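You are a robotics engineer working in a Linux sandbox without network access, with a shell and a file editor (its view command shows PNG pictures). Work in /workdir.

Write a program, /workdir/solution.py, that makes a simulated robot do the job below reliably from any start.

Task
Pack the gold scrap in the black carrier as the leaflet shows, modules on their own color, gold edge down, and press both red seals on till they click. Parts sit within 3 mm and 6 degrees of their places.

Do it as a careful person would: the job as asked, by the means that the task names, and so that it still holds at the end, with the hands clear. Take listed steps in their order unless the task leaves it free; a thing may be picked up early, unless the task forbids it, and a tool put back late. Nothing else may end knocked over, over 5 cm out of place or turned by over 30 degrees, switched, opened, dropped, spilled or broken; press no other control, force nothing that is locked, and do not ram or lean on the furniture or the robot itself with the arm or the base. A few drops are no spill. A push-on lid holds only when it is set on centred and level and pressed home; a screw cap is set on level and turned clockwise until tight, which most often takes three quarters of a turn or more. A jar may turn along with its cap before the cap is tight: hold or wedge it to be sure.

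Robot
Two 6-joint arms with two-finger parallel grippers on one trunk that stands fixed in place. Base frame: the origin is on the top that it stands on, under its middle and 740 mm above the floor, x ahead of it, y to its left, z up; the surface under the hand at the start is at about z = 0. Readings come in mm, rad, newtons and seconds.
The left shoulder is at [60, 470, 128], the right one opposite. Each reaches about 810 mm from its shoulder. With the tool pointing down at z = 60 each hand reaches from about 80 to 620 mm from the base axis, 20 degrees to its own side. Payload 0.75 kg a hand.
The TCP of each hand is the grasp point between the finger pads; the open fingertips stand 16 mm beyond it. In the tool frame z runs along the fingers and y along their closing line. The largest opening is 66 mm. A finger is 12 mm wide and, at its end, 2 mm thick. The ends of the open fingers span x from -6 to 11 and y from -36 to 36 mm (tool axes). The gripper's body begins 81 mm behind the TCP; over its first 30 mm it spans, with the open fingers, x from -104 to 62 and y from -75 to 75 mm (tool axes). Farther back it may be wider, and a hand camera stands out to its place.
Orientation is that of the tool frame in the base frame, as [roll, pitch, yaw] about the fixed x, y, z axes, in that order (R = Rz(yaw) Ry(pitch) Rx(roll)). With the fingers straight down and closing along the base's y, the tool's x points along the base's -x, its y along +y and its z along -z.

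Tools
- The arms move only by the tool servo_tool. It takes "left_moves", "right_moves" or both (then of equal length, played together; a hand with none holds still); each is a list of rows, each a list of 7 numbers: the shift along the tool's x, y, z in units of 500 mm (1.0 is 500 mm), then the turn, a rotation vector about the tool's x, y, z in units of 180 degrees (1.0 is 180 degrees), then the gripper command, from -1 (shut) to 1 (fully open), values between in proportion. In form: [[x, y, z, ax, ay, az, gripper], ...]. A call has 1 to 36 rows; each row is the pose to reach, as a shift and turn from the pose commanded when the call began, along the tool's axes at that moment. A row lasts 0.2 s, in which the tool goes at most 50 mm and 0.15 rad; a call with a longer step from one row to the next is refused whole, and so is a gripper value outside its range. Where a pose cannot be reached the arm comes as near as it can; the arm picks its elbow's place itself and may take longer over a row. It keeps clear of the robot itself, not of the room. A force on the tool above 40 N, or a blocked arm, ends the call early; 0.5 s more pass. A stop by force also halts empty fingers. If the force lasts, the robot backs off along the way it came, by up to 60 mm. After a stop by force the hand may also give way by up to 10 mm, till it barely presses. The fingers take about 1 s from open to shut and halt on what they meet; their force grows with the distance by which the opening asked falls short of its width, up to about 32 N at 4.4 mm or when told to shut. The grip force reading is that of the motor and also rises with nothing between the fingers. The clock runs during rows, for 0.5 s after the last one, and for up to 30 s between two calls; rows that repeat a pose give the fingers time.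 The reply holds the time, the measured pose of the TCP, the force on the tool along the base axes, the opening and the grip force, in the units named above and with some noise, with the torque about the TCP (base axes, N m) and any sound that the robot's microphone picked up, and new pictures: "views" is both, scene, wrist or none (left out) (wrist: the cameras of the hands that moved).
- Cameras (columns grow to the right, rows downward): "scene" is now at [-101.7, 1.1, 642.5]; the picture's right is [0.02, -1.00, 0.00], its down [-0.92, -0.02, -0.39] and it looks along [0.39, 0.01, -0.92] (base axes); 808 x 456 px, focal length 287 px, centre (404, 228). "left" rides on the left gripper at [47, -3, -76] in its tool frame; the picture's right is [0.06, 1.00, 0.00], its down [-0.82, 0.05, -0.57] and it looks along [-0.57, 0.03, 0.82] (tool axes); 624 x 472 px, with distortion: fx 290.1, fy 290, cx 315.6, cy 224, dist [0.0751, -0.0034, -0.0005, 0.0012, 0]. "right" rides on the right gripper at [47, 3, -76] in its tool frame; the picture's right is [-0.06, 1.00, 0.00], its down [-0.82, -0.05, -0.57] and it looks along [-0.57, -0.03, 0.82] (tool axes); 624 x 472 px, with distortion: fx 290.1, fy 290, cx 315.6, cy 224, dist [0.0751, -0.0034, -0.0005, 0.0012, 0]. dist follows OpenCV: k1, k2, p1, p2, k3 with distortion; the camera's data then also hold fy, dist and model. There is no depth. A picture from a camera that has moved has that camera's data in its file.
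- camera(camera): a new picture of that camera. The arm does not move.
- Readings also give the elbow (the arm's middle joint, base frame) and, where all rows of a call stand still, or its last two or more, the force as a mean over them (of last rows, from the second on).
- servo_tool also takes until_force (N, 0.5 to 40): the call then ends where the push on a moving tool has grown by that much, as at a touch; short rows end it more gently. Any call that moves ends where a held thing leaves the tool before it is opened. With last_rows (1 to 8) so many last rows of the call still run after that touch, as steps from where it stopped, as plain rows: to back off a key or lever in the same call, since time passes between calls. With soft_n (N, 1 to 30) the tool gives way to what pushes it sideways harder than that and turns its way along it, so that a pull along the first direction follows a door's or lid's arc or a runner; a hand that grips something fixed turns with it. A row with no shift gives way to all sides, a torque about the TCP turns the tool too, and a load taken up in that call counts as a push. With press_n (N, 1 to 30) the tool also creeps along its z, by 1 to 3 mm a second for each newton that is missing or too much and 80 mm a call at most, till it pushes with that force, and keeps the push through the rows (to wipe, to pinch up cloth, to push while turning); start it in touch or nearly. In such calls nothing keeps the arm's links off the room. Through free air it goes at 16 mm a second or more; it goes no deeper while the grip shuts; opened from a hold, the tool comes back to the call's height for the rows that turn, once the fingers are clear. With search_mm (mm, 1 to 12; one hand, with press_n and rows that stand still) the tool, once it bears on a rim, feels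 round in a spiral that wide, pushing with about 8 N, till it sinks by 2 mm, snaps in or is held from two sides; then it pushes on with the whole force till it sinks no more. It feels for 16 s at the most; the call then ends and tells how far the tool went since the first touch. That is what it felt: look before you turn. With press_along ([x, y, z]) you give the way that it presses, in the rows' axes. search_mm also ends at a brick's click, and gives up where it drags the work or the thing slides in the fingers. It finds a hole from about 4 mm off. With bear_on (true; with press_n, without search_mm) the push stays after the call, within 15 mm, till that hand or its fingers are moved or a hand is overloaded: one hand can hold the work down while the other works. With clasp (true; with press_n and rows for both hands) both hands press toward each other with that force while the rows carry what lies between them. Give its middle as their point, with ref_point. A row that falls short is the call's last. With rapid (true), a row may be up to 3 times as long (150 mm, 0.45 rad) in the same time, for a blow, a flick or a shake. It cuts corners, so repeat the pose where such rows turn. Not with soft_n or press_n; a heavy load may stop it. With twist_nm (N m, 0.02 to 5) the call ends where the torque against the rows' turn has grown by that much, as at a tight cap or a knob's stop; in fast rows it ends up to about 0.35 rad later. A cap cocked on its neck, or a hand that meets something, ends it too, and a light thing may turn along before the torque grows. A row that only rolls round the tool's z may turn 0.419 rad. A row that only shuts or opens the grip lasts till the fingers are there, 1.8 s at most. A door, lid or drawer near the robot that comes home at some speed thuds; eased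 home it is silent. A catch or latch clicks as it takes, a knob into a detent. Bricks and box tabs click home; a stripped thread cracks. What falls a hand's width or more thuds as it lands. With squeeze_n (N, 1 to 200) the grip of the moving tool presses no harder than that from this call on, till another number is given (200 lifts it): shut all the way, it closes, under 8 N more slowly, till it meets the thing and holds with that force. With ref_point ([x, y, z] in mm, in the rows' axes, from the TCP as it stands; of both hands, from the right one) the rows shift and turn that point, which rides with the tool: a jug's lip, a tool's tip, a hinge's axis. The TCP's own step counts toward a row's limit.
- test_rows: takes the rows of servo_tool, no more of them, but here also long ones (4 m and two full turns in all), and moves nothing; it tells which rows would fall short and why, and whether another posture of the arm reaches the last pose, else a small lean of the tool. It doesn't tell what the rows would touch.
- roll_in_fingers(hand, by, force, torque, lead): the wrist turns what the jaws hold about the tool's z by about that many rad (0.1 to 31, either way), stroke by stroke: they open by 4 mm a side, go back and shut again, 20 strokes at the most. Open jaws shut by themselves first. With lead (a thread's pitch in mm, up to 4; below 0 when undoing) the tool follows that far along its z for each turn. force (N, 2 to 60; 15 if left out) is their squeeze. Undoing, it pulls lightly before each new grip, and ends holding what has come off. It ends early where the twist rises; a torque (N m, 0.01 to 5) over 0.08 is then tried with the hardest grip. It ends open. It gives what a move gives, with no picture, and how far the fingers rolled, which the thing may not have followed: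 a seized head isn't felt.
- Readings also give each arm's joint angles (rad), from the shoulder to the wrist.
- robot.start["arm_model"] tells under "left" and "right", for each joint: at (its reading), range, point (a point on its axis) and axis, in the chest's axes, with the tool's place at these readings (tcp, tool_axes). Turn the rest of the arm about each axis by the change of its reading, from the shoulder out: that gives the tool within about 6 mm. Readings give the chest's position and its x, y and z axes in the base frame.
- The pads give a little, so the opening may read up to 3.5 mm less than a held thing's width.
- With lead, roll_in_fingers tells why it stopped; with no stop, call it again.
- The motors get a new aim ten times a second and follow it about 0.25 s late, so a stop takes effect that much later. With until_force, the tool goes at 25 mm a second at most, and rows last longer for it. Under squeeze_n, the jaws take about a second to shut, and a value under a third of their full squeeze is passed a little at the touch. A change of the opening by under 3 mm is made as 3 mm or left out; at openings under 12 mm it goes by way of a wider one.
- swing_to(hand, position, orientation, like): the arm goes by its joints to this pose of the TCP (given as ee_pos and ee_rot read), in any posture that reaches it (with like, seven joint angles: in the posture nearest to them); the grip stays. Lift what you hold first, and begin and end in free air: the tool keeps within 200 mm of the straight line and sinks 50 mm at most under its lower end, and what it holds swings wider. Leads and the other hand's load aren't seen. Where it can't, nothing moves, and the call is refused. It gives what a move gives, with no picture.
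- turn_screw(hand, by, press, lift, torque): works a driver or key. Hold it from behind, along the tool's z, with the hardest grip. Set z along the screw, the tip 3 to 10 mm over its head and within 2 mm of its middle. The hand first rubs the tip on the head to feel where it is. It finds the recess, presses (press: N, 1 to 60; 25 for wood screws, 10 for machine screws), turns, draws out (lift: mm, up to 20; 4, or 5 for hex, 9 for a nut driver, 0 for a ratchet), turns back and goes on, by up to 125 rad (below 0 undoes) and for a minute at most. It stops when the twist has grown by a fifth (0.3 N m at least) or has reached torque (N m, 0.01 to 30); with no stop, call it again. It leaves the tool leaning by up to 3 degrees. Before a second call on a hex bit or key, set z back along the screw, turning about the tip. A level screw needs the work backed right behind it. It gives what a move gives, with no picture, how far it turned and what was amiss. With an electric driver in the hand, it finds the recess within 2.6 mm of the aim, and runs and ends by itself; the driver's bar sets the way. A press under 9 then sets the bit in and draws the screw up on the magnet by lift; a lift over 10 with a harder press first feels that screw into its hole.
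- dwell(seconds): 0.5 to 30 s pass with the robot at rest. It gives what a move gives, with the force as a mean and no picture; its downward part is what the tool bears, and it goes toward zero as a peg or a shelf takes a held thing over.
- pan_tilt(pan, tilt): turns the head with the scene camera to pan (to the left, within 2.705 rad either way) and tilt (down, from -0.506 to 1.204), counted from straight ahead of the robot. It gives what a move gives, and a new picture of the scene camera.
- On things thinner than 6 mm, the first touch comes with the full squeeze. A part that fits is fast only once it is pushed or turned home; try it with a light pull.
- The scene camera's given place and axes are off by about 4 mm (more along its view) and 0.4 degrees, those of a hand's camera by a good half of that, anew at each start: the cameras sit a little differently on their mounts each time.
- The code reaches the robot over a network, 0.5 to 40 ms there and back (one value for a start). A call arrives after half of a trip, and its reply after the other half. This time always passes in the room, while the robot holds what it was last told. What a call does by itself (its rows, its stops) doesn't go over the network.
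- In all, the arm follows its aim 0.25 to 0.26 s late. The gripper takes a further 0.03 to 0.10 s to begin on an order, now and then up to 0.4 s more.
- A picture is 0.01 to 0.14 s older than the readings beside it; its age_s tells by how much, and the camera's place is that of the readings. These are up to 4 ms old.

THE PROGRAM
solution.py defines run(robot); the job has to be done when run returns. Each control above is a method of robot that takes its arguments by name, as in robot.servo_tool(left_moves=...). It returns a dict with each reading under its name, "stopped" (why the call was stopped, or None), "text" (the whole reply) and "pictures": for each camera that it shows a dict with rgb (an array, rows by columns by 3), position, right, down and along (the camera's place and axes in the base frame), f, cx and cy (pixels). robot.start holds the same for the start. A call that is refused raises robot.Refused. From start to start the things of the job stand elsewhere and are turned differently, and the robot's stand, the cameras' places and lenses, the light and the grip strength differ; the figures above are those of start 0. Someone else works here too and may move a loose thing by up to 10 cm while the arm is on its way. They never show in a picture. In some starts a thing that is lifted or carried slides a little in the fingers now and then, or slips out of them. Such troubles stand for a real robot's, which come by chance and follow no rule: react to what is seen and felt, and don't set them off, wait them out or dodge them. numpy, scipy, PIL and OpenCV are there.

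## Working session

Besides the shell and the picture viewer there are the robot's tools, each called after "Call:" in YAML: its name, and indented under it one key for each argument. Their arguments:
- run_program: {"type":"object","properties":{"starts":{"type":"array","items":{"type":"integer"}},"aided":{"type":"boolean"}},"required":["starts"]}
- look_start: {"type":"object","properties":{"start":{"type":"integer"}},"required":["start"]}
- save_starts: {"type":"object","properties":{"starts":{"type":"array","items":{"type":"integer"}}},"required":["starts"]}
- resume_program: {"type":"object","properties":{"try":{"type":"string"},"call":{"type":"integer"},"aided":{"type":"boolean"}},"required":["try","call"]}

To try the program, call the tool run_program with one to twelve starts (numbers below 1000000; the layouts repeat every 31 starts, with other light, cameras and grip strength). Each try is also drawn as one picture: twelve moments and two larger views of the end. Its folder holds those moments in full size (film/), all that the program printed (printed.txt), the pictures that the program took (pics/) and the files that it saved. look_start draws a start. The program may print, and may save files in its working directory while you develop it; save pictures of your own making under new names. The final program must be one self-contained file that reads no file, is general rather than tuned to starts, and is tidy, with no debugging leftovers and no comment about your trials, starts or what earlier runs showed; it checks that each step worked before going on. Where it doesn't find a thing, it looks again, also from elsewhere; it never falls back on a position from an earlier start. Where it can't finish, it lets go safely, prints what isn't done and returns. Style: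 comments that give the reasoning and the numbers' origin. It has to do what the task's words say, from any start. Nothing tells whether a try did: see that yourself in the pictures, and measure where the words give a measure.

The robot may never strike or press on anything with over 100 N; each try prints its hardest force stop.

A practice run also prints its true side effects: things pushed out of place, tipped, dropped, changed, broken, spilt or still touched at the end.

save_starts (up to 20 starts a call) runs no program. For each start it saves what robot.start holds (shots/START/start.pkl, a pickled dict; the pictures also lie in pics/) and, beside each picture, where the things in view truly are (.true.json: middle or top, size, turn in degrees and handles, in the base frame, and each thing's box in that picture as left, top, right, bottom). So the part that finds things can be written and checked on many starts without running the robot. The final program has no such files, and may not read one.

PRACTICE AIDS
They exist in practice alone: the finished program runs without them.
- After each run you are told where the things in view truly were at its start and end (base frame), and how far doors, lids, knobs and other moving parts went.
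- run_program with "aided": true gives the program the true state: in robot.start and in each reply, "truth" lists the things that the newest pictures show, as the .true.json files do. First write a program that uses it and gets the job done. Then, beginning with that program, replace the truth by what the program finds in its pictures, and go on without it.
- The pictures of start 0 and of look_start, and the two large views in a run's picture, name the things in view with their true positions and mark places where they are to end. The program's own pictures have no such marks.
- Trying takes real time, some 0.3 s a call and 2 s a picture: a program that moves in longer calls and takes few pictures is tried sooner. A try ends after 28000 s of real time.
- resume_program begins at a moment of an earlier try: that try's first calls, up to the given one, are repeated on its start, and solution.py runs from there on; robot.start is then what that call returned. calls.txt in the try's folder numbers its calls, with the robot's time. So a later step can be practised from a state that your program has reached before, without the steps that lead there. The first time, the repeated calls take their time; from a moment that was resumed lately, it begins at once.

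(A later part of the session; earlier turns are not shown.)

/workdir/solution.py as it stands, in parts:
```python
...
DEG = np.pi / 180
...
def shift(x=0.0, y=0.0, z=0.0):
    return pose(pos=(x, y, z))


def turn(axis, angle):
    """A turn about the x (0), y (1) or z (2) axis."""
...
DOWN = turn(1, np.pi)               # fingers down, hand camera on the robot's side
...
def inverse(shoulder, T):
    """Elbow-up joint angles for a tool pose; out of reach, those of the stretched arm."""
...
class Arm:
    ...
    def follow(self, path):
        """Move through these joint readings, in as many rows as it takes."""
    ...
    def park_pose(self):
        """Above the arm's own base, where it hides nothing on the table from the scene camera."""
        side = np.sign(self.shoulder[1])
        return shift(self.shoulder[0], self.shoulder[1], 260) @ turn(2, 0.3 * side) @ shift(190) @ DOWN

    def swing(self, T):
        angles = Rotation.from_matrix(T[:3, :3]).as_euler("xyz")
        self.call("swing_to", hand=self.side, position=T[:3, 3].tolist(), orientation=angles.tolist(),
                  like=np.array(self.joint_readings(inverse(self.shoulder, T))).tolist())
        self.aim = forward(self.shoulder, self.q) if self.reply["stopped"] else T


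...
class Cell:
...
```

Call:
run_program:
  starts: [56,31,32,37,40,44,46,47,51,53,59,61]
  aided: true

```text
start 56: the program ran to its end; ended at 1934 s after 869 calls; force stops 0; side effects: none; picture: runs/047_start56/film.png
truly, at the start (base frame, mm): shipping carrier middle [282.0, -104.0, 26.0], turned 171.0 degrees; memory module middle [285.0, -331.0, 23.0], turned -90.0 degrees; memory module middle [285.0, -409.0, 23.0], turned -90.0 degrees; memory module middle [285.0, -357.0, 23.0], turned -90.0 degrees; memory module middle [285.0, -435.0, 23.0], turned -90.0 degrees; memory module middle [285.0, -305.0, 23.0], turned -90.0 degrees; memory module middle [285.0, -383.0, 23.0], turned -90.0 degrees; large ceramic chip middle [428.0, -278.0, 20.0], turned -83.0 degrees; large ceramic chip middle [431.0, -420.0, 20.0], turned -93.0 degrees; small ceramic chip middle [435.0, -363.0, 17.0], turned -86.0 degrees; small ceramic chip middle [420.0, -481.0, 20.0], turned -95.0 degrees; keeper bar middle [225.0, 72.0, 8.0], turned -5.0 degrees; carrier lid middle [226.0, 269.0, 37.0], turned -179.0 degrees; press seal middle [450.0, 92.0, 9.0], turned -78.0 degrees; press seal middle [504.0, -270.0, 9.0], turned -147.0 degrees; hank of wire middle [671.0, -469.0, 6.0], turned -43.0 degrees
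truly, at the end (base frame, mm): shipping carrier middle [286.0, -99.0, 26.0], turned 172.0 degrees; memory module middle [385.0, -114.0, 23.0], turned 172.0 degrees; memory module middle [346.0, -107.0, 23.0], turned 172.0 degrees; memory module middle [364.0, -111.0, 23.0], turned 172.0 degrees; memory module middle [286.0, -98.0, 23.0], turned 172.0 degrees; memory module middle [325.0, -105.0, 23.0], turned -8.0 degrees; memory module middle [305.0, -102.0, 23.0], turned 172.0 degrees; large ceramic chip middle [244.0, -54.0, 18.0], turned -98.0 degrees; large ceramic chip middle [233.0, -129.0, 18.0], turned -98.0 degrees; small ceramic chip middle [193.0, -47.0, 18.0], turned 172.0 degrees; small ceramic chip middle [183.0, -122.0, 18.0], turned -8.0 degrees; keeper bar middle [336.0, -106.0, 46.0], turned -8.0 degrees; carrier lid middle [285.0, -98.0, 45.0], turned -8.0 degrees; press seal middle [135.0, -77.0, 22.0], turned -85.0 degrees
the left hand does not settle where it should
the left hand does not settle where it should
the left hand does not settle where it should
the left hand does not settle where it should
the lid is not where it was
Packed and sealed.

start 31: the program ran to its end; ended at 1423 s after 707 calls; force stops 0; side effects: none; picture: runs/047_start31/film.png
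truly, at the start (base frame, mm): shipping carrier middle [310.0, -80.0, 26.0], turned -90.0 degrees; memory module middle [285.0, -331.0, 23.0], turned -90.0 degrees; memory module middle [285.0, -409.0, 23.0], turned -90.0 degrees; memory module middle [285.0, -357.0, 23.0], turned -90.0 degrees; memory module middle [285.0, -435.0, 23.0], turned -90.0 degrees; memory module middle [285.0, -305.0, 23.0], turned -90.0 degrees; memory module middle [285.0, -383.0, 23.0], turned -90.0 degrees; large ceramic chip middle [433.0, -272.0, 20.0], turned -92.0 degrees; large ceramic chip middle [430.0, -415.0, 20.0], turned -90.0 degrees; small ceramic chip middle [429.0, -336.0, 20.0], turned -79.0 degrees; small ceramic chip middle [432.0, -473.0, 20.0], turned -91.0 degrees; keeper bar middle [470.0, -26.0, 8.0], turned -88.0 degrees; carrier lid middle [213.0, 278.0, 37.0], turned -171.0 degrees; press seal middle [181.0, 93.0, 9.0], turned -101.0 degrees; press seal middle [198.0, -75.0, 9.0], turned 100.0 degrees
truly, at the end (base frame, mm): shipping carrier middle [299.0, -84.0, 26.0], turned -89.0 degrees; memory module middle [297.0, 16.0, 23.0], turned 91.0 degrees; memory module middle [298.0, -24.0, 23.0], turned -89.0 degrees; memory module middle [297.0, -4.0, 23.0], turned 91.0 degrees; memory module middle [298.0, -84.0, 23.0], turned -89.0 degrees; memory module middle [297.0, -44.0, 23.0], turned -89.0 degrees; memory module middle [298.0, -64.0, 23.0], turned -89.0 degrees; large ceramic chip middle [261.0, -132.0, 18.0], turned -179.0 degrees; large ceramic chip middle [338.0, -131.0, 18.0], turned 1.0 degrees; small ceramic chip middle [263.0, -183.0, 18.0], turned -179.0 degrees; small ceramic chip middle [338.0, -182.0, 18.0], turned 91.0 degrees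; keeper bar middle [310.0, -30.0, 46.0], turned -89.0 degrees; carrier lid middle [298.0, -83.0, 45.0], turned -89.0 degrees; press seal middle [296.0, 68.0, 22.0], turned 169.0 degrees; press seal middle [301.0, -236.0, 22.0], turned -163.0 degrees
the bar does not go down into its place
the bar is not where it was
the green module does not sit right
Packed and sealed.

start 32: the program ran to its end; ended at 2917 s after 1255 calls; force stops 0; side effects: none; picture: runs/047_start32/film.png
truly, at the start (base frame, mm): shipping carrier middle [165.0, 169.0, 26.0], turned 171.0 degrees; memory module middle [235.0, -81.0, 23.0], turned -90.0 degrees; memory module middle [235.0, -159.0, 23.0], turned -90.0 degrees; memory module middle [235.0, -107.0, 23.0], turned -90.0 degrees; memory module middle [235.0, -185.0, 23.0], turned -90.0 degrees; memory module middle [235.0, -55.0, 23.0], turned -90.0 degrees; memory module middle [235.0, -133.0, 23.0], turned -90.0 degrees; large ceramic chip middle [382.0, -27.0, 20.0], turned -90.0 degrees; large ceramic chip middle [380.0, -165.0, 20.0], turned -90.0 degrees; small ceramic chip middle [378.0, -100.0, 20.0], turned -86.0 degrees; small ceramic chip middle [384.0, -228.0, 20.0], turned -82.0 degrees; keeper bar middle [383.0, 200.0, 8.0], turned -90.0 degrees; carrier lid middle [384.0, 552.0, 37.0], turned -26.0 degrees; press seal middle [275.0, 8.0, 9.0], turned -83.0 degrees; press seal middle [379.0, 84.0, 9.0], turned 77.0 degrees; packing leaflet middle [569.0, 170.0, 133.0], turned -90.0 degrees
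truly, at the end (base frame, mm): shipping carrier middle [158.0, 170.0, 26.0], turned 171.0 degrees; memory module middle [257.0, 154.0, 23.0], turned 171.0 degrees; memory module middle [216.0, 159.0, 23.0], turned 171.0 degrees; memory module middle [236.0, 157.0, 23.0], turned -9.0 degrees; memory module middle [440.0, -85.0, 15.0], turned 180.0 degrees; memory module middle [197.0, 163.0, 23.0], turned 171.0 degrees; memory module middle [178.0, 166.0, 23.0], turned -9.0 degrees; large ceramic chip middle [116.0, 215.0, 18.0], turned -9.0 degrees; large ceramic chip middle [103.0, 140.0, 18.0], turned 81.0 degrees; small ceramic chip middle [66.0, 224.0, 18.0], turned 170.0 degrees; small ceramic chip middle [53.0, 149.0, 18.0], turned 81.0 degrees; keeper bar middle [239.0, 279.0, 8.0], turned 0.0 degrees; carrier lid middle [384.0, 552.0, 37.0], turned -26.0 degrees; press seal middle [275.0, 8.0, 9.0], turned -83.0 degrees; press seal middle [379.0, 84.0, 9.0], turned 77.0 degrees
the right arm was stopped: stopped in row 6 (right hand): the held thing left the tool; the commanded pose is now the measured one
the green module has slipped out
the right hand does not settle where it should
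the bar does not sit right
the blue module does not sit right
the blue module does not sit right
the fingers missed the blue module
the right hand does not settle where it should
the right hand does not settle where it should
no hand can bring the blue module to its place
no hand can bring the blue module to its place
no hand can bring the blue module to its place
no hand can bring the blue module to its place
no hand can bring the blue module to its place
no hand can bring the blue module to its place
no hand can bring the blue module to its place
no hand can bring the blue module to its place
no hand can bring the blue module to its place
Not done: blue module, blue module, bar, lid, seal, seal

start 37: the program ran to its end; ended at 1758 s after 755 calls; force stops 0; side effects: none; picture: runs/047_start37/film.png
truly, at the start (base frame, mm): shipping carrier middle [183.0, 189.0, 26.0], turned -15.0 degrees; memory module middle [235.0, -81.0, 23.0], turned -90.0 degrees; memory module middle [235.0, -159.0, 23.0], turned -90.0 degrees; memory module middle [235.0, -107.0, 23.0], turned -90.0 degrees; memory module middle [235.0, -185.0, 23.0], turned -90.0 degrees; memory module middle [235.0, -55.0, 23.0], turned -90.0 degrees; memory module middle [235.0, -133.0, 23.0], turned -90.0 degrees; large ceramic chip middle [380.0, -18.0, 20.0], turned -96.0 degrees; large ceramic chip middle [380.0, -165.0, 20.0], turned -90.0 degrees; small ceramic chip middle [371.0, -99.0, 20.0], turned -86.0 degrees; small ceramic chip middle [380.0, -230.0, 20.0], turned -90.0 degrees; keeper bar middle [404.0, 274.0, 8.0], turned -97.0 degrees; carrier lid middle [298.0, 570.0, 37.0], turned 97.0 degrees; press seal middle [393.0, 164.0, 9.0], turned 89.0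 degrees; press seal middle [551.0, -114.0, 9.0], turned -55.0 degrees; dead circuit board middle [600.0, -390.0, 8.0], turned -85.0 degrees
truly, at the end (base frame, mm): shipping carrier middle [182.0, 184.0, 26.0], turned -14.0 degrees; memory module middle [84.0, 209.0, 23.0], turned -14.0 degrees; memory module middle [124.0, 199.0, 23.0], turned -15.0 degrees; memory module middle [104.0, 204.0, 23.0], turned -14.0 degrees; memory module middle [182.0, 184.0, 23.0], turned -15.0 degrees; memory module middle [143.0, 194.0, 23.0], turned -15.0 degrees; memory module middle [161.0, 185.0, 28.0], turned 156.0 degrees; large ceramic chip middle [218.0, 135.0, 18.0], turned 165.0 degrees; large ceramic chip middle [238.0, 208.0, 18.0], turned 166.0 degrees; small ceramic chip middle [268.0, 123.0, 18.0], turned -15.0 degrees; small ceramic chip middle [286.0, 196.0, 18.0], turned 75.0 degrees; keeper bar middle [133.0, 196.0, 46.0], turned -14.0 degrees; carrier lid middle [182.0, 183.0, 45.0], turned 166.0 degrees; press seal middle [35.0, 222.0, 22.0], turned 60.0 degrees; press seal middle [329.0, 146.0, 22.0], turned 101.0 degrees
the right arm was stopped: stopped in row 6 (right hand): the held thing left the tool; the commanded pose is now the measured one
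the blue module has slipped out
the lid is not where it was
the left arm was stopped: stopped in row 6 (left hand): the held thing left the tool; the commanded pose is now the measured one
the lid has slipped out
Packed and sealed.

start 40: the program ran to its end; ended at 1894 s after 850 calls; force stops 0; side effects: none; picture: runs/047_start40/film.png
truly, at the start (base frame, mm): shipping carrier middle [299.0, -55.0, 26.0], turned -93.0 degrees; memory module middle [285.0, -331.0, 23.0], turned -90.0 degrees; memory module middle [285.0, -409.0, 23.0], turned -90.0 degrees; memory module middle [285.0, -357.0, 23.0], turned -90.0 degrees; memory module middle [285.0, -435.0, 23.0], turned -90.0 degrees; memory module middle [285.0, -305.0, 23.0], turned -90.0 degrees; memory module middle [285.0, -383.0, 23.0], turned -90.0 degrees; large ceramic chip middle [427.0, -270.0, 20.0], turned -92.0 degrees; large ceramic chip middle [431.0, -417.0, 20.0], turned -87.0 degrees; small ceramic chip middle [427.0, -350.0, 20.0], turned -90.0 degrees; small ceramic chip middle [430.0, -480.0, 20.0], turned -90.0 degrees; keeper bar middle [429.0, 34.0, 8.0], turned 90.0 degrees; carrier lid middle [259.0, 339.0, 37.0], turned 87.0 degrees; press seal middle [436.0, -189.0, 9.0], turned -29.0 degrees; press seal middle [527.0, -319.0, 9.0], turned -13.0 degrees; hank of wire middle [671.0, -469.0, 6.0], turned -43.0 degrees
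truly, at the end (base frame, mm): shipping carrier middle [299.0, -56.0, 26.0], turned -93.0 degrees; memory module middle [304.0, 43.0, 23.0], turned 87.0 degrees; memory module middle [122.0, 53.0, 2.0], turned -109.0 degrees; memory module middle [303.0, 3.0, 23.0], turned -92.0 degrees; memory module middle [299.0, -57.0, 23.0], turned 87.0 degrees; memory module middle [300.0, -16.0, 23.0], turned -93.0 degrees; memory module middle [300.0, -36.0, 23.0], turned 87.0 degrees; large ceramic chip middle [259.0, -103.0, 18.0], turned 177.0 degrees; large ceramic chip middle [335.0, -106.0, 18.0], turned 177.0 degrees; small ceramic chip middle [257.0, -153.0, 18.0], turned -93.0 degrees; small ceramic chip middle [333.0, -158.0, 18.0], turned 177.0 degrees; keeper bar middle [302.0, -7.0, 46.0], turned 87.0 degrees; carrier lid middle [299.0, -56.0, 45.0], turned -92.0 degrees; press seal middle [306.0, 96.0, 22.0], turned 125.0 degrees; press seal middle [292.0, -208.0, 22.0], turned 70.0 degrees
the green module does not go down into its place
the green module does not go down into its place
the green module does not go down into its place
the seal does not go down into its place
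the seal does not go down into its place
the seal does not go down into its place
the fingers missed the seal
the carrier is not where it was
Packed and sealed.

start 44: the program ran to its end; ended at 1758 s after 892 calls; force stops 0; side effects: none; picture: runs/047_start44/film.png
truly, at the start (base frame, mm): shipping carrier middle [211.0, -60.0, 26.0], turned -89.0 degrees; memory module middle [285.0, -331.0, 23.0], turned -90.0 degrees; memory module middle [285.0, -409.0, 23.0], turned -90.0 degrees; memory module middle [285.0, -357.0, 23.0], turned -90.0 degrees; memory module middle [285.0, -435.0, 23.0], turned -90.0 degrees; memory module middle [285.0, -305.0, 23.0], turned -90.0 degrees; memory module middle [285.0, -383.0, 23.0], turned -90.0 degrees; large ceramic chip middle [430.0, -270.0, 20.0], turned -90.0 degrees; large ceramic chip middle [431.0, -413.0, 20.0], turned -95.0 degrees; small ceramic chip middle [426.0, -347.0, 20.0], turned -94.0 degrees; small ceramic chip middle [430.0, -482.0, 20.0], turned -89.0 degrees; keeper bar middle [394.0, -127.0, 8.0], turned 52.0 degrees; carrier lid middle [312.0, 280.0, 37.0], turned 1.0 degrees; press seal middle [331.0, 3.0, 9.0], turned -110.0 degrees; press seal middle [579.0, -326.0, 9.0], turned -114.0 degrees; packing leaflet middle [599.0, -80.0, 133.0], turned -90.0 degrees
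truly, at the end (base frame, mm): shipping carrier middle [212.0, -63.0, 26.0], turned -89.0 degrees; memory module middle [210.0, 38.0, 23.0], turned -89.0 degrees; memory module middle [211.0, -3.0, 23.0], turned 92.0 degrees; memory module middle [210.0, 17.0, 23.0], turned -89.0 degrees; memory module middle [212.0, -63.0, 23.0], turned 91.0 degrees; memory module middle [211.0, -23.0, 23.0], turned 92.0 degrees; memory module middle [212.0, -42.0, 23.0], turned -88.0 degrees; large ceramic chip middle [175.0, -112.0, 18.0], turned 1.0 degrees; large ceramic chip middle [252.0, -110.0, 18.0], turned -179.0 degrees; small ceramic chip middle [177.0, -163.0, 18.0], turned -89.0 degrees; small ceramic chip middle [252.0, -161.0, 18.0], turned 91.0 degrees; keeper bar middle [211.0, -13.0, 46.0], turned -89.0 degrees; carrier lid middle [211.0, -62.0, 45.0], turned 91.0 degrees; press seal middle [209.0, 89.0, 22.0], turned -68.0 degrees; press seal middle [215.0, -215.0, 22.0], turned -114.0 degrees
the right arm was stopped: stopped in row 6 (right hand): the held thing left the tool; the commanded pose is now the measured one
the blue module has slipped out
the bar does not go down into its place
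the right arm was stopped: stopped in row 10 (right hand): the held thing left the tool; the commanded pose is now the measured one
the bar has slipped out
the green module does not sit right
the left hand does not settle where it should
Packed and sealed.

start 46: the program ran to its end; ended at 1823 s after 811 calls; force stops 0; side effects: none; picture: runs/047_start46/film.png
truly, at the start (base frame, mm): shipping carrier middle [265.0, -73.0, 26.0], turned 81.0 degrees; memory module middle [285.0, -331.0, 23.0], turned -90.0 degrees; memory module middle [285.0, -409.0, 23.0], turned -90.0 degrees; memory module middle [285.0, -357.0, 23.0], turned -90.0 degrees; memory module middle [285.0, -435.0, 23.0], turned -90.0 degrees; memory module middle [285.0, -305.0, 23.0], turned -90.0 degrees; memory module middle [285.0, -383.0, 23.0], turned -90.0 degrees; large ceramic chip middle [430.0, -270.0, 20.0], turned -90.0 degrees; large ceramic chip middle [430.0, -415.0, 20.0], turned -90.0 degrees; small ceramic chip middle [430.0, -345.0, 20.0], turned -90.0 degrees; small ceramic chip middle [430.0, -480.0, 20.0], turned -90.0 degrees; keeper bar middle [411.0, -36.0, 8.0], turned 79.0 degrees; carrier lid middle [196.0, 276.0, 37.0], turned -175.0 degrees; press seal middle [474.0, -131.0, 9.0], turned 68.0 degrees; press seal middle [477.0, -35.0, 9.0], turned -117.0 degrees
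truly, at the end (base frame, mm): shipping carrier middle [265.0, -74.0, 26.0], turned 82.0 degrees; memory module middle [251.0, -174.0, 23.0], turned 82.0 degrees; memory module middle [256.0, -133.0, 23.0], turned -98.0 degrees; memory module middle [253.0, -153.0, 23.0], turned 82.0 degrees; memory module middle [265.0, -75.0, 23.0], turned -99.0 degrees; memory module middle [259.0, -114.0, 23.0], turned 82.0 degrees; memory module middle [262.0, -94.0, 23.0], turned 82.0 degrees; large ceramic chip middle [310.0, -32.0, 18.0], turned -8.0 degrees; large ceramic chip middle [235.0, -20.0, 18.0], turned -8.0 degrees; small ceramic chip middle [316.0, 18.0, 18.0], turned -9.0 degrees; small ceramic chip middle [242.0, 29.0, 18.0], turned 81.0 degrees; keeper bar middle [257.0, -123.0, 46.0], turned 82.0 degrees; carrier lid middle [265.0, -74.0, 45.0], turned 81.0 degrees; press seal middle [242.0, -224.0, 22.0], turned 152.0 degrees; press seal middle [287.0, 76.0, 22.0], turned -170.0 degrees
the bar does not go down into its place
the blue module does not sit right
the left hand does not settle where it should
the bar does not sit right
Packed and sealed.

start 47: the program ran to its end; ended at 1423 s after 719 calls; force stops 0; side effects: none; picture: runs/047_start47/film.png
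truly, at the start (base frame, mm): shipping carrier middle [246.0, -76.0, 26.0], turned -112.0 degrees; memory module middle [285.0, -331.0, 23.0], turned -90.0 degrees; memory module middle [285.0, -409.0, 23.0], turned -90.0 degrees; memory module middle [285.0, -357.0, 23.0], turned -90.0 degrees; memory module middle [291.0, -436.0, 23.0], turned -90.0 degrees; memory module middle [285.0, -305.0, 23.0], turned -90.0 degrees; memory module middle [285.0, -383.0, 23.0], turned -90.0 degrees; large ceramic chip middle [432.0, -266.0, 20.0], turned -86.0 degrees; large ceramic chip middle [430.0, -415.0, 20.0], turned -90.0 degrees; small ceramic chip middle [421.0, -347.0, 20.0], turned -92.0 degrees; small ceramic chip middle [430.0, -480.0, 20.0], turned -90.0 degrees; keeper bar middle [440.0, 11.0, 8.0], turned -87.0 degrees; carrier lid middle [285.0, 278.0, 37.0], turned 154.0 degrees; press seal middle [458.0, -153.0, 9.0], turned 129.0 degrees; press seal middle [504.0, -353.0, 9.0], turned -148.0 degrees
truly, at the end (base frame, mm): shipping carrier middle [244.0, -74.0, 26.0], turned -111.0 degrees; memory module middle [280.0, 20.0, 23.0], turned -111.0 degrees; memory module middle [266.0, -17.0, 23.0], turned -111.0 degrees; memory module middle [273.0, 1.0, 23.0], turned 69.0 degrees; memory module middle [245.0, -73.0, 23.0], turned -111.0 degrees; memory module middle [259.0, -36.0, 23.0], turned 69.0 degrees; memory module middle [251.0, -55.0, 23.0], turned 69.0 degrees; large ceramic chip middle [192.0, -105.0, 18.0], turned -21.0 degrees; large ceramic chip middle [262.0, -133.0, 18.0], turned -21.0 degrees; small ceramic chip middle [174.0, -153.0, 18.0], turned 69.0 degrees; small ceramic chip middle [245.0, -181.0, 18.0], turned 69.0 degrees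; keeper bar middle [263.0, -27.0, 46.0], turned -111.0 degrees; carrier lid middle [244.0, -73.0, 45.0], turned -111.0 degrees; press seal middle [299.0, 68.0, 22.0], turned 10.0 degrees; press seal middle [190.0, -216.0, 22.0], turned -80.0 degrees
the bar does not go down into its place
the blue module does not sit right
Packed and sealed.

start 51: the program ran to its end; ended at 2010 s after 793 calls; force stops 1, the hardest at 41 N; side effects: none; picture: runs/047_start51/film.png
truly, at the start (base frame, mm): shipping carrier middle [299.0, 91.0, 26.0], turned -88.0 degrees; memory module middle [285.0, -181.0, 23.0], turned -90.0 degrees; memory module middle [285.0, -259.0, 23.0], turned -90.0 degrees; memory module middle [285.0, -207.0, 23.0], turned -90.0 degrees; memory module middle [285.0, -285.0, 23.0], turned -90.0 degrees; memory module middle [285.0, -155.0, 23.0], turned -90.0 degrees; memory module middle [285.0, -233.0, 23.0], turned -90.0 degrees; large ceramic chip middle [430.0, -120.0, 20.0], turned -90.0 degrees; large ceramic chip middle [425.0, -256.0, 20.0], turned -91.0 degrees; small ceramic chip middle [426.0, -180.0, 19.0], turned -86.0 degrees; small ceramic chip middle [424.0, -333.0, 20.0], turned -83.0 degrees; keeper bar middle [453.0, 194.0, 8.0], turned -75.0 degrees; carrier lid middle [345.0, 484.0, 37.0], turned -14.0 degrees; press seal middle [472.0, -46.0, 9.0], turned -34.0 degrees; press seal middle [174.0, -105.0, 9.0], turned -14.0 degrees; packing leaflet middle [616.0, 65.0, 133.0], turned -91.0 degrees
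truly, at the end (base frame, mm): shipping carrier middle [320.0, 96.0, 26.0], turned -95.0 degrees; memory module middle [329.0, 196.0, 23.0], turned -95.0 degrees; memory module middle [326.0, 155.0, 23.0], turned -95.0 degrees; memory module middle [329.0, 173.0, 28.0], turned -105.0 degrees; memory module middle [319.0, 96.0, 23.0], turned -95.0 degrees; memory module middle [323.0, 136.0, 23.0], turned -95.0 degrees; memory module middle [322.0, 115.0, 23.0], turned -95.0 degrees; large ceramic chip middle [278.0, 51.0, 18.0], turned -5.0 degrees; large ceramic chip middle [353.0, 45.0, 18.0], turned -5.0 degrees; small ceramic chip middle [274.0, 1.0, 18.0], turned -95.0 degrees; small ceramic chip middle [350.0, -6.0, 18.0], turned 175.0 degrees; keeper bar middle [199.0, 98.0, 8.0], turned -90.0 degrees; carrier lid middle [345.0, 484.0, 37.0], turned -14.0 degrees; press seal middle [472.0, -46.0, 9.0], turned -34.0 degrees; press seal middle [174.0, -105.0, 9.0], turned -14.0 degrees
the bar does not sit right
the green module does not sit right
the left hand does not settle where it should
the left hand does not settle where it should
the left hand does not settle where it should
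the left hand does not settle where it should
the left hand does not settle where it should
the left hand does not settle where it should
the fingers missed the green module
the left hand does not settle where it should
the fingers missed the green module
the fingers missed the green module
the fingers missed the green module
the left arm was stopped: stopped in row 3 (left hand): the force on the tool passed its limit at 41 N (the readings are from after the stop); the commanded pose is now the measured one
Not done: green module, bar, lid, seal, seal

start 53: the program ran to its end; ended at 1975 s after 896 calls; force stops 0; side effects: none; picture: runs/047_start53/film.png
truly, at the start (base frame, mm): shipping carrier middle [214.0, 31.0, 26.0], turned -111.0 degrees; memory module middle [285.0, -231.0, 23.0], turned -90.0 degrees; memory module middle [285.0, -309.0, 23.0], turned -90.0 degrees; memory module middle [285.0, -257.0, 23.0], turned -90.0 degrees; memory module middle [285.0, -335.0, 23.0], turned -90.0 degrees; memory module middle [285.0, -205.0, 23.0], turned -90.0 degrees; memory module middle [285.0, -283.0, 23.0], turned -90.0 degrees; large ceramic chip middle [431.0, -180.0, 20.0], turned -95.0 degrees; large ceramic chip middle [430.0, -315.0, 20.0], turned -90.0 degrees; small ceramic chip middle [419.0, -243.0, 20.0], turned -87.0 degrees; small ceramic chip middle [423.0, -382.0, 20.0], turned -76.0 degrees; keeper bar middle [463.0, 14.0, 8.0], turned -95.0 degrees; carrier lid middle [433.0, 411.0, 37.0], turned -168.0 degrees; press seal middle [483.0, -91.0, 9.0], turned 179.0 degrees; press seal middle [385.0, -93.0, 9.0], turned 10.0 degrees; packing leaflet middle [619.0, -32.0, 133.0], turned -92.0 degrees
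truly, at the end (base frame, mm): shipping carrier middle [220.0, 34.0, 26.0], turned -112.0 degrees; memory module middle [258.0, 126.0, 23.0], turned -112.0 degrees; memory module middle [243.0, 89.0, 23.0], turned 68.0 degrees; memory module middle [250.0, 108.0, 23.0], turned -112.0 degrees; memory module middle [220.0, 34.0, 23.0], turned 68.0 degrees; memory module middle [236.0, 71.0, 23.0], turned 68.0 degrees; memory module middle [228.0, 52.0, 23.0], turned 68.0 degrees; large ceramic chip middle [166.0, 3.0, 18.0], turned -22.0 degrees; large ceramic chip middle [237.0, -25.0, 18.0], turned -22.0 degrees; small ceramic chip middle [148.0, -43.0, 18.0], turned 68.0 degrees; small ceramic chip middle [217.0, -73.0, 18.0], turned -22.0 degrees; keeper bar middle [227.0, 90.0, 46.0], turned -112.0 degrees; carrier lid middle [220.0, 34.0, 45.0], turned 68.0 degrees; press seal middle [162.0, -107.0, 22.0], turned -157.0 degrees; press seal middle [277.0, 175.0, 22.0], turned -57.0 degrees
the fingers missed the green module
the fingers missed the green module
the fingers missed the green module
the right hand does not settle where it should
the bar does not go down into its place
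the bar is not where it was
the green module does not sit right
Packed and sealed.

start 59: the program ran to its end; ended at 1431 s after 590 calls; force stops 0; side effects: none; picture: runs/047_start59/film.png
truly, at the start (base frame, mm): shipping carrier middle [305.0, -38.0, 26.0], turned -89.0 degrees; memory module middle [285.0, -281.0, 23.0], turned -90.0 degrees; memory module middle [285.0, -359.0, 23.0], turned -90.0 degrees; memory module middle [285.0, -307.0, 23.0], turned -90.0 degrees; memory module middle [285.0, -385.0, 23.0], turned -90.0 degrees; memory module middle [285.0, -255.0, 23.0], turned -90.0 degrees; memory module middle [285.0, -333.0, 23.0], turned -90.0 degrees; large ceramic chip middle [434.0, -226.0, 20.0], turned -96.0 degrees; large ceramic chip middle [429.0, -357.0, 20.0], turned -96.0 degrees; small ceramic chip middle [430.0, -295.0, 20.0], turned -90.0 degrees; small ceramic chip middle [430.0, -430.0, 20.0], turned -90.0 degrees; keeper bar middle [440.0, 72.0, 8.0], turned 82.0 degrees; carrier lid middle [325.0, 278.0, 37.0], turned -13.0 degrees; press seal middle [447.0, -140.0, 9.0], turned -31.0 degrees; press seal middle [492.0, 69.0, 9.0], turned 1.0 degrees; packing leaflet middle [619.0, -30.0, 133.0], turned -90.0 degrees
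truly, at the end (base frame, mm): shipping carrier middle [306.0, -40.0, 26.0], turned -89.0 degrees; memory module middle [304.0, 60.0, 23.0], turned 91.0 degrees; memory module middle [280.0, 2.0, 22.0], turned 1.0 degrees; memory module middle [304.0, 40.0, 23.0], turned 91.0 degrees; memory module middle [285.0, -385.0, 23.0], turned -90.0 degrees; memory module middle [101.0, 119.0, 15.0], turned 180.0 degrees; memory module middle [285.0, -333.0, 23.0], turned -90.0 degrees; large ceramic chip middle [434.0, -226.0, 20.0], turned -96.0 degrees; large ceramic chip middle [429.0, -357.0, 20.0], turned -96.0 degrees; small ceramic chip middle [430.0, -295.0, 20.0], turned -90.0 degrees; small ceramic chip middle [430.0, -430.0, 20.0], turned -90.0 degrees; keeper bar middle [440.0, 72.0, 8.0], turned 82.0 degrees; carrier lid middle [325.0, 278.0, 37.0], turned -13.0 degrees; press seal middle [447.0, -140.0, 9.0], turned -31.0 degrees; press seal middle [492.0, 69.0, 9.0], turned 1.0 degrees
the blue module does not go down into its place
the blue module does not go down into its place
the blue module does not go down into its place
the blue module does not go down into its place
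the blue module does not go down into its place
the blue module does not go down into its place
the blue module does not go down into its place
the blue module does not go down into its place
the blue module does not go down into its place
the blue module does not go down into its place
the blue module does not go down into its place
the blue module does not go down into its place
Not done: blue module, blue module, blue module, large chip, large chip, small chip, small chip, bar, lid, seal, seal

start 61: the program ran to its end; ended at 1507 s after 762 calls; force stops 0; side effects: none; picture: runs/047_start61/film.png
truly, at the start (base frame, mm): shipping carrier middle [236.0, -42.0, 26.0], turned -86.0 degrees; memory module middle [235.0, -281.0, 23.0], turned -90.0 degrees; memory module middle [235.0, -359.0, 23.0], turned -90.0 degrees; memory module middle [235.0, -307.0, 23.0], turned -90.0 degrees; memory module middle [235.0, -385.0, 23.0], turned -90.0 degrees; memory module middle [235.0, -255.0, 23.0], turned -90.0 degrees; memory module middle [235.0, -333.0, 23.0], turned -90.0 degrees; large ceramic chip middle [380.0, -220.0, 20.0], turned -90.0 degrees; large ceramic chip middle [383.0, -360.0, 20.0], turned -84.0 degrees; small ceramic chip middle [371.0, -299.0, 20.0], turned -87.0 degrees; small ceramic chip middle [377.0, -432.0, 20.0], turned -84.0 degrees; keeper bar middle [392.0, 119.0, 8.0], turned 84.0 degrees; carrier lid middle [131.0, 268.0, 37.0], turned -179.0 degrees; press seal middle [380.0, 5.0, 9.0], turned 114.0 degrees; press seal middle [474.0, -360.0, 9.0], turned -132.0 degrees; hank of wire middle [621.0, -419.0, 6.0], turned -43.0 degrees
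truly, at the end (base frame, mm): shipping carrier middle [233.0, -33.0, 26.0], turned -86.0 degrees; memory module middle [226.0, 67.0, 23.0], turned -86.0 degrees; memory module middle [228.0, 26.0, 23.0], turned 94.0 degrees; memory module middle [226.0, 46.0, 23.0], turned 94.0 degrees; memory module middle [233.0, -33.0, 23.0], turned 94.0 degrees; memory module middle [230.0, 7.0, 23.0], turned 94.0 degrees; memory module middle [231.0, -14.0, 23.0], turned 94.0 degrees; large ceramic chip middle [199.0, -85.0, 18.0], turned -176.0 degrees; large ceramic chip middle [274.0, -79.0, 18.0], turned -176.0 degrees; small ceramic chip middle [203.0, -135.0, 18.0], turned 4.0 degrees; small ceramic chip middle [278.0, -129.0, 18.0], turned 5.0 degrees; keeper bar middle [229.0, 17.0, 46.0], turned 94.0 degrees; carrier lid middle [233.0, -34.0, 45.0], turned -86.0 degrees; press seal middle [222.0, 119.0, 22.0], turned 118.0 degrees; press seal middle [245.0, -185.0, 22.0], turned -40.0 degrees; dead circuit board middle [600.0, -590.0, 8.0], turned -85.0 degrees
the bar does not go down into its place
the bar is not where it was
the green module does not sit right
Packed and sealed.
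```

```bash
cd /workdir && cp final_039.py solution.py; f=runs/047_start56/log.txt; grep -n -E "SABOT|TROUBLE|review|PACK (lid|bar|seal)" $f | cut -c1-150; n=$(grep -n "PACK lid" $f | head -1 | cut -d: -f1); sed -n "$n,+75p" $f | cut -c1-215
```

```text
155: 217.6 #94 SABOTAGE green module2 [-1.44 -9.63  0.01]
796: 771.1 #438 PACK bar0 [-50.   0.  38.] yaw 0.0 tilt 0.0
889: 847.5 #484 PACK lid0 [0. 0. 8.] yaw 0.0 tilt 0.0
941: 923.5 #516 TROUBLE the left hand does not settle where it should
943: 923.5 #516 review lid0
992:1007.5 #542 PACK lid0 [0. 0. 8.] yaw 0.0 tilt 0.0
1046:1083.8 #576 TROUBLE the left hand does not settle where it should
1048:1083.8 #576 review lid0
1096:1172.6 #604 PACK lid0 [0. 0. 8.] yaw 0.0 tilt 0.0
1150:1269.9 #637 TROUBLE the left hand does not settle where it should
1152:1269.9 #637 review lid0
1200:1364.5 #663 PACK lid0 [0. 0. 8.] yaw 0.0 tilt 0.0
1255:1460.5 #697 TROUBLE the left hand does not settle where it should
1257:1460.5 #697 review lid0
1274:1531.7 #712 TROUBLE the lid is not where it was
1326:1598.9 #738 PACK lid0 [0. 0. 8.] yaw 0.0 tilt 0.0
1410:1715.9 #784 PACK seal1 [-152.     0.    13.2] yaw 0.0 tilt 0.0
1503:1839.6 #837 PACK seal0 [152.    0.   13.2] yaw 0.0 tilt 0.0
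 847.5 #484 PACK lid0 [0. 0. 8.] yaw 0.0 tilt 0.0
 847.5 #484   plan direct 22 3.4
 847.5 #484 take left lid0 G([ 0.  0. 62.] z [-0.64  0.   -0.77] x [-0.77  0.    0.64]) [ 0. -0.  1.]
 854.0 #485   sent l n18 lag [ 6. -8.  6.  1.  7. -0.] mm [ 1. -3. -2.] |4| q [-0.59  0.14  1.86 -0.47  1.58 -0.29] q4max 1.58 q4min 0.89 held None
 855.5 #487   look 188 left
 855.5 #487    ok   lid0 84/104e4.3s2.5 84/104e4.3s2.3 [223.8 271.    0.1] yaw 0.6 tilt 0.0  ERR [-2.1  2.   0.1] true yaw -179.0 tilt 0
 856.9 #488   grip l 34 -> 34.0 F 0.1
 859.4 #489   approach l miss [  2.89  -0.64   3.49  -7.2  -14.49   3.65] lead [ -0. -12.  -8.  -0.  -0.  -0.] q2 1.98
 862.2 #490   approach l miss [ 0.2   0.52 -0.1   3.72  0.61  1.81] lead [-3. -2. -1. -1. -0.  2.] q2 1.99
 864.0 #492   grip l 0 -> 17.7 F 22.3
 865.7 #494   look 189 left
 865.7 #494    ok   lid0 48/53e2.9s1.1 49/54e2.9s0.8 [222.9 272.9  56.1] yaw 0.3 tilt 0.5 nudge [-0.2  -0.19  0.92  0.17 -0.43  0.02] ERR [-2.5  1.9  0.1] true yaw -180.0 tilt 0
 865.7 #494 insert left [0. 0. 8.] yaw 0.0 tilt 0.0
 865.7 #494 park right
 870.3 #495   sent r n18 lag [  5. -20.   7.   1.   4.   9.] mm [ 4. -0. -4.] |6| q [ 0.37 -0.16  1.8  -0.25  1.44 -0.8 ] q4max 1.44 q4min 1.15 held None
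 874.2 #496   sent r n17 lag [-3. -4. -3.  6.  5. -3.] mm [ 1. -1. -2.] |2| q [-0.28 -0.55  1.97 -0.08  1.71  0.03] q4max 1.71 q4min 1.46 held None
 890.4 #498   sent l n18 lag [  1. -22. -21.   8.   4.   5.] mm [ -1.  -4. -12.] |13| q [-1.34 -0.    1.15  0.09  2.15  0.04] q4max 2.15 q4min 1.81 held lid
 894.6 #499   sent l n18 lag [  2.  -3. -34.  13.   2.   8.] mm [ -3.   1. -13.] |13| q [-1.41  0.76  0.52  0.59  1.81  1.88] q4max 2.15 q4min 1.81 held lid
 896.5 #500   sent l n7 lag [ -0. -46.   0.  11.  -6.  -8.] mm [ -2.  -1. -29.] |29| q [-1.41  0.78  0.7   0.63  1.44  1.83] q4max 1.79 q4min 1.44 held lid
 903.1 #501   sent r n18 lag [ 12.   9. -27. -10.   8.   5.] mm [ 5. -5. -8.] |10| q [ 2.05 -0.31  2.06 -0.88  1.26  1.56] q4max 1.70 q4min 1.26 held None
 904.8 #502   sent r n6 lag [13. -2.  4. -1. 12.  6.] mm [ 2.  2. -1.] |3| q [ 2.05 -0.07  2.38 -1.11  0.92  2.05] q4max 1.17 q4min 0.92 held None
 904.8 #503   look 190 right
 904.8 #504   look 191 left
 904.8 #504    ok   carrier0 96/98e1.8s2.8 [283.3 -97.8  -0. ] yaw 171.7 tilt 0.2  ERR [-2.8  1.3 -0. ] true yaw 172.0 tilt 0
 904.8 #504    FAIL carrier0 0/0e0.0s0.0 0/0e0.0s0.0 [283.3 -97.8  -0. ] yaw 171.7 tilt 0.2  ERR [-2.8  1.3 -0. ] true yaw 172.0 tilt 0
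 904.8 #504    FAIL lid0 0/0e0.0s0.0 0/0e0.0s0.0 [280.2 -94.9  76.9] yaw 171.5 tilt 2.9 nudge [-0.22 -0.2   0.91  0.17 -0.44  0.03] ERR [-3.1  1.4  0.9] true yaw -8.0 tilt 3
 904.8 #504    ok   lid0 53/54e3.1s0.3 [280.3 -94.9  76.8] yaw 171.5 tilt 2.8 nudge [-0.21 -0.19  1.    0.17 -0.34  0.02] ERR [-3.1  1.4  0.8] true yaw -8.0 tilt 3
 908.2 #505   sent l n11 lag [  1. -37. -13.  16.   2. -10.] mm [ -3.   2. -28.] |28| q [-1.41  0.77  0.83  0.65  1.34  1.75] q4max 1.47 q4min 1.34 held lid
 908.2 #505   approach l miss [ -3.07   1.42 -27.84  51.77  21.68  -8.73] lead [-4. -3. -1. -2. -1.  3.] q2 0.85
 908.2 #506   look 192 right
 908.2 #507   look 193 left
 908.2 #507    ok   carrier0 93/93e2.1s0.7 [283.3 -97.7  -0. ] yaw 171.7 tilt 0.2  ERR [-2.8  1.3 -0. ] true yaw 172.0 tilt 0
 908.2 #507    FAIL carrier0 0/0e0.0s0.0 0/0e0.0s0.0 [283.3 -97.7  -0. ] yaw 171.7 tilt 0.2  ERR [-2.8  1.3 -0. ] true yaw 172.0 tilt 0
 908.2 #507    ok   lid0 16/18e0.4s1.7 16/18e0.4s0.8 [279.3 -93.2  39.2] yaw 171.2 tilt 2.6 nudge [-0.09 -0.16  1.23  0.15 -0.12  0.01] ERR [-3.1  1.2 -0.9] true yaw -9.0 tilt 3
 908.2 #507    ok   lid0 54/54e3.2s0.3 [279.2 -93.2  39.2] yaw 171.2 tilt 2.7 nudge [-0.17 -0.17  1.13  0.15 -0.25  0.01] ERR [-3.1  1.2 -0.9] true yaw -9.0 tilt 3
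 911.5 #508   approach l miss [ 0.38 -0.43 -4.18  7.88 -2.29  1.24] lead [ -3. -23. -14.  13.   1.  -7.] q2 0.84
 914.3 #509   approach l miss [ 0.46 -0.99 -1.56  2.2  -3.76  2.93] lead [ -3. -29. -11.  11.  -1.  -6.] q2 0.83
 914.3 #510   look 194 right
 914.3 #511   look 195 left
 914.3 #511    ok   carrier0 96/98e1.8s0.5 [283.5 -97.7   0. ] yaw 171.7 tilt 0.2  ERR [-2.6  1.4  0. ] true yaw 172.0 tilt 0
 914.3 #511    FAIL carrier0 0/0e0.0s0.0 0/0e0.0s0.0 [283.5 -97.7   0. ] yaw 171.7 tilt 0.2  ERR [-2.6  1.4  0. ] true yaw 172.0 tilt 0
 914.3 #511    FAIL lid0 0/3e0.0s0.0 0/3e0.0s0.0 [284.5 -98.5  60.3] yaw 171.8 tilt 0.2 nudge [-0.17 -0.17  1.12  0.15 -0.25  0.01] ERR [-3.6  0.6 -0.7] true yaw -8.0 tilt 0
 914.3 #511    ok   lid0 51/53e3.0s0.2 [284.4 -98.5  60.4] yaw 171.8 tilt 0.2 nudge [-0.2  -0.16  1.05  0.15 -0.32  0.02] ERR [-3.7  0.6 -0.6] true yaw -8.0 tilt 0
 917.4 #512   approach l miss [-0.33 -0.43  2.07 -4.58  4.86 -6.32] lead [ -2. -35.  -4.   9.  -4.  -6.] q2 0.92
 917.4 #513   look 196 right
 917.4 #514   look 197 left
 917.4 #514    ok   carrier0 92/92e2.1s0.4 [283.5 -97.7   0. ] yaw 171.7 tilt 0.2  ERR [-2.6  1.4  0. ] true yaw 172.0 tilt 0
 917.4 #514    FAIL carrier0 0/0e0.0s0.0 0/0e0.0s0.0 [283.5 -97.7   0. ] yaw 171.7 tilt 0.2  ERR [-2.6  1.4  0. ] true yaw 172.0 tilt 0
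 917.4 #514    ok   lid0 15/17e0.5s1.5 15/17e0.5s0.4 [283.4 -98.8  36.7] yaw 171.3 tilt 0.5 nudge [-0.19 -0.16  1.2   0.15 -0.22  0.01] ERR [-3.6  1.5 -1.4] true yaw -8.0 tilt 1
 917.4 #514    ok   lid0 53/54e3.2s0.2 [283.3 -98.8  36.7] yaw 171.3 tilt 0.5 nudge [-0.18 -0.16  1.12  0.15 -0.26  0.01] ERR [-3.6  1.5 -1.3] true yaw -8.0 tilt 1
 920.7 #515   approach l miss [  0.98   0.41   5.78 -11.4   -0.14   8.71] lead [ -3. -28.  -7.  15.   2. -12.] q2 0.92
 923.5 #516   approach l miss [-0.03  0.18  4.96 -6.92 -5.41  1.36] lead [ -4. -23.  -5.  16.  -1.  -9.] q2 0.93
 923.5 #516 TROUBLE the left hand does not settle where it should
 923.5 #516 regroup
 923.5 #516 review lid0
 923.5 #516 take_off lid0
 923.5 #516   plan resting 1 19.1
 923.5 #516 set_down left [239.8 220.1   1. ] yaw -179.9 tilt 0.3
 923.5 #516 park right
 953.2 #517   sent r n18 lag [ -7.  18. -18.   4.   8.  -9.] mm [-3. -1. -2.] |4| q [ 0.39 -0.66  2.1  -0.31  1.63  0.47] q4max 1.63 q4min 1.00 held None
 954.9 #518   sent r n6 lag [ -1.  14. -11.   2.   2.  -3.] mm [-3.  1. -0.] |3| q [-0.26 -0.55  1.97 -0.08  1.7   0.04] q4max 1.70 q4min 1.65 held None
 972.0 #520   sent l n17 lag [-2. 10.  6.  9. -2. -9.] mm [-0. -0.  3.] |3| q [-1.41 -0.24  2.3   0.75  1.08  1.3 ] q4max 1.45 q4min 1.08 held lid
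 972.0 #521   look 198 left
 972.0 #521    ok   lid0 54/54e3.3s0.3 [239.6 218.9  65.8] yaw -179.9 tilt 1.0 nudge [-0.24 -0.16  1.13  0.14 -0.28  0.01] ERR [-2.8  1.2  0.8] true yaw 0.0 tilt 1
 974.7 #522   approach l miss [-0.17 -0.52  2.1  -8.22  2.39  6.89] lead [ -0. -12.  -8.  -0.  -0.  -0.] q2 2.39
 977.5 #523   approach l miss [-1.03 -1.    1.01 -4.25  5.18 -5.  ] lead [-1. -6. -4.  7. -3. -0.] q2 2.40
 978.6 #524 release left
 980.6 #526   grip l 34 -> 33.6 F 0.1
 982.4 #527   sent l n6 lag [  1. -13. -12.  -6.   1.   5.] mm [ 0.  3. -6.] |7| q [-1.41 -0.25  2.3   0.77  1.07  1.29] q4max 1.07 q4min 0.94 held None
 983.5 #528   grip l 66 -> 65.5 F 0.1
 983.5 #529   look 199 left
 983.5 #529    ok   lid0 87/112e3.9s1.5 87/112e3.9s1.5 [240.  219.6   1. ] yaw 179.6 tilt 0.3  ERR [-3.8  1.5  1. ] true yaw 0.0 tilt 0
 983.5 #529 verify bar0 [-50.   0.  38.] yaw 0.0 tilt 0.0 []
 983.5 #529 park left
 988.1 #530   sent l n18 lag [  3. -11. -13. -10.   3.  -3.] mm [-1.  2. -6.] |6| q [-0.49 -0.41  2.13  0.34  1.41  0.59] q4max 1.41 q4min 1.09 held None
 992.0 #531   sent l n17 lag [  5.  -3. -13. -13.   1.   1.] mm [-2.  1. -5.] |5| q [ 0.32 -0.56  1.97 -0.03  1.7  -0.03] q4max 1.70 q4min 1.43 held None
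```

```bash
cd /workdir && cat > /tmp/exp.py <<'E'

def run(robot):
    np.set_printoptions(suppress=True, precision=1, linewidth=220)
    cell = Cell(robot); out = open('band.txt', 'w')
    for arm in cell.arms: arm.swing(arm.park_pose())
    for arm in cell.arms:
        side = np.sign(arm.shoulder[1])
        for r, lean in ((230, 0), (330, 0), (430, 0), (520, 0), (620, 25)):
            T = shift(arm.shoulder[0], arm.shoulder[1], 170) @ turn(2, -1.15 * side) @ shift(r) @ turn(1, -lean * DEG) @ DOWN
            arm.swing(T); arm.lead = np.zeros(6); q0 = inverse(arm.shoulder, T)
            for j in (1, 2):
                steps = [-60, -30, 0, 10, 0, -10, -20, -30, -40, -50, -60, -50, -40, -30, -20, -10, 0]
                res = []
                for d in steps:
                    q = q0.copy(); q[j] += d / 1e3; arm.follow([q, q]); res.append((arm.q - q0)[j] * 1e3)
                lag = np.array(res) - steps
                print(arm.side, r, 'joint', j, q0[1:3].round(2).tolist(), 'pos', np.round(res).astype(int).tolist(), 'lag down', lag[[2, 3, -1]], 'up', lag[[9, 10]], file=out, flush=True)
        arm.swing(arm.park_pose())
E
cat src/s[0-9]*.py /tmp/exp.py > solution.py
```

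```text
(no output)
```

Call:
run_program:
  starts: [56,25]

```text
start 56: the program ran to its end; ended at 336 s after 354 calls; force stops 0; side effects: none; picture: runs/048_start56/film.png
truly, at the start (base frame, mm): shipping carrier middle [282.0, -104.0, 26.0], turned 171.0 degrees; memory module middle [285.0, -331.0, 23.0], turned -90.0 degrees; memory module middle [285.0, -409.0, 23.0], turned -90.0 degrees; memory module middle [285.0, -357.0, 23.0], turned -90.0 degrees; memory module middle [285.0, -435.0, 23.0], turned -90.0 degrees; memory module middle [285.0, -305.0, 23.0], turned -90.0 degrees; memory module middle [285.0, -383.0, 23.0], turned -90.0 degrees; large ceramic chip middle [428.0, -278.0, 20.0], turned -83.0 degrees; large ceramic chip middle [431.0, -420.0, 20.0], turned -93.0 degrees; small ceramic chip middle [435.0, -363.0, 17.0], turned -86.0 degrees; small ceramic chip middle [420.0, -481.0, 20.0], turned -95.0 degrees; keeper bar middle [225.0, 72.0, 8.0], turned -5.0 degrees; carrier lid middle [226.0, 269.0, 37.0], turned -179.0 degrees; press seal middle [450.0, 92.0, 9.0], turned -78.0 degrees; press seal middle [504.0, -270.0, 9.0], turned -147.0 degrees; hank of wire middle [671.0, -469.0, 6.0], turned -43.0 degrees
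truly, at the end (base frame, mm): shipping carrier middle [282.0, -104.0, 26.0], turned 171.0 degrees; memory module middle [285.0, -331.0, 23.0], turned -90.0 degrees; memory module middle [285.0, -409.0, 23.0], turned -90.0 degrees; memory module middle [285.0, -357.0, 23.0], turned -90.0 degrees; memory module middle [285.0, -435.0, 23.0], turned -90.0 degrees; memory module middle [285.0, -305.0, 23.0], turned -90.0 degrees; memory module middle [285.0, -383.0, 23.0], turned -90.0 degrees; large ceramic chip middle [428.0, -278.0, 20.0], turned -83.0 degrees; large ceramic chip middle [431.0, -420.0, 20.0], turned -93.0 degrees; small ceramic chip middle [435.0, -363.0, 17.0], turned -86.0 degrees; small ceramic chip middle [420.0, -481.0, 20.0], turned -95.0 degrees; keeper bar middle [225.0, 72.0, 8.0], turned -5.0 degrees; carrier lid middle [226.0, 269.0, 37.0], turned -179.0 degrees; press seal middle [450.0, 92.0, 9.0], turned -78.0 degrees; press seal middle [504.0, -270.0, 9.0], turned -147.0 degrees

start 25: the program ran to its end; ended at 345 s after 354 calls; force stops 0; side effects: none; picture: runs/048_start25/film.png
truly, at the start (base frame, mm): shipping carrier middle [282.0, -104.0, 26.0], turned 171.0 degrees; memory module middle [285.0, -331.0, 23.0], turned -90.0 degrees; memory module middle [285.0, -409.0, 23.0], turned -90.0 degrees; memory module middle [285.0, -357.0, 23.0], turned -90.0 degrees; memory module middle [285.0, -435.0, 23.0], turned -90.0 degrees; memory module middle [285.0, -305.0, 23.0], turned -90.0 degrees; memory module middle [285.0, -383.0, 23.0], turned -90.0 degrees; large ceramic chip middle [428.0, -278.0, 20.0], turned -83.0 degrees; large ceramic chip middle [431.0, -420.0, 20.0], turned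 -93.0 degrees; small ceramic chip middle [435.0, -363.0, 17.0], turned -86.0 degrees; small ceramic chip middle [420.0, -481.0, 20.0], turned -95.0 degrees; keeper bar middle [225.0, 72.0, 8.0], turned -5.0 degrees; carrier lid middle [226.0, 269.0, 37.0], turned -179.0 degrees; press seal middle [450.0, 92.0, 9.0], turned -78.0 degrees; press seal middle [504.0, -270.0, 9.0], turned -147.0 degrees
truly, at the end (base frame, mm): shipping carrier middle [282.0, -104.0, 26.0], turned 171.0 degrees; memory module middle [285.0, -331.0, 23.0], turned -90.0 degrees; memory module middle [285.0, -409.0, 23.0], turned -90.0 degrees; memory module middle [285.0, -357.0, 23.0], turned -90.0 degrees; memory module middle [285.0, -435.0, 23.0], turned -90.0 degrees; memory module middle [285.0, -305.0, 23.0], turned -90.0 degrees; memory module middle [285.0, -383.0, 23.0], turned -90.0 degrees; large ceramic chip middle [428.0, -278.0, 20.0], turned -83.0 degrees; large ceramic chip middle [431.0, -420.0, 20.0], turned -93.0 degrees; small ceramic chip middle [435.0, -363.0, 17.0], turned -86.0 degrees; small ceramic chip middle [420.0, -481.0, 20.0], turned -95.0 degrees; keeper bar middle [225.0, 72.0, 8.0], turned -5.0 degrees; carrier lid middle [226.0, 269.0, 37.0], turned -179.0 degrees; press seal middle [450.0, 92.0, 9.0], turned -78.0 degrees; press seal middle [504.0, -270.0, 9.0], turned -147.0 degrees
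```

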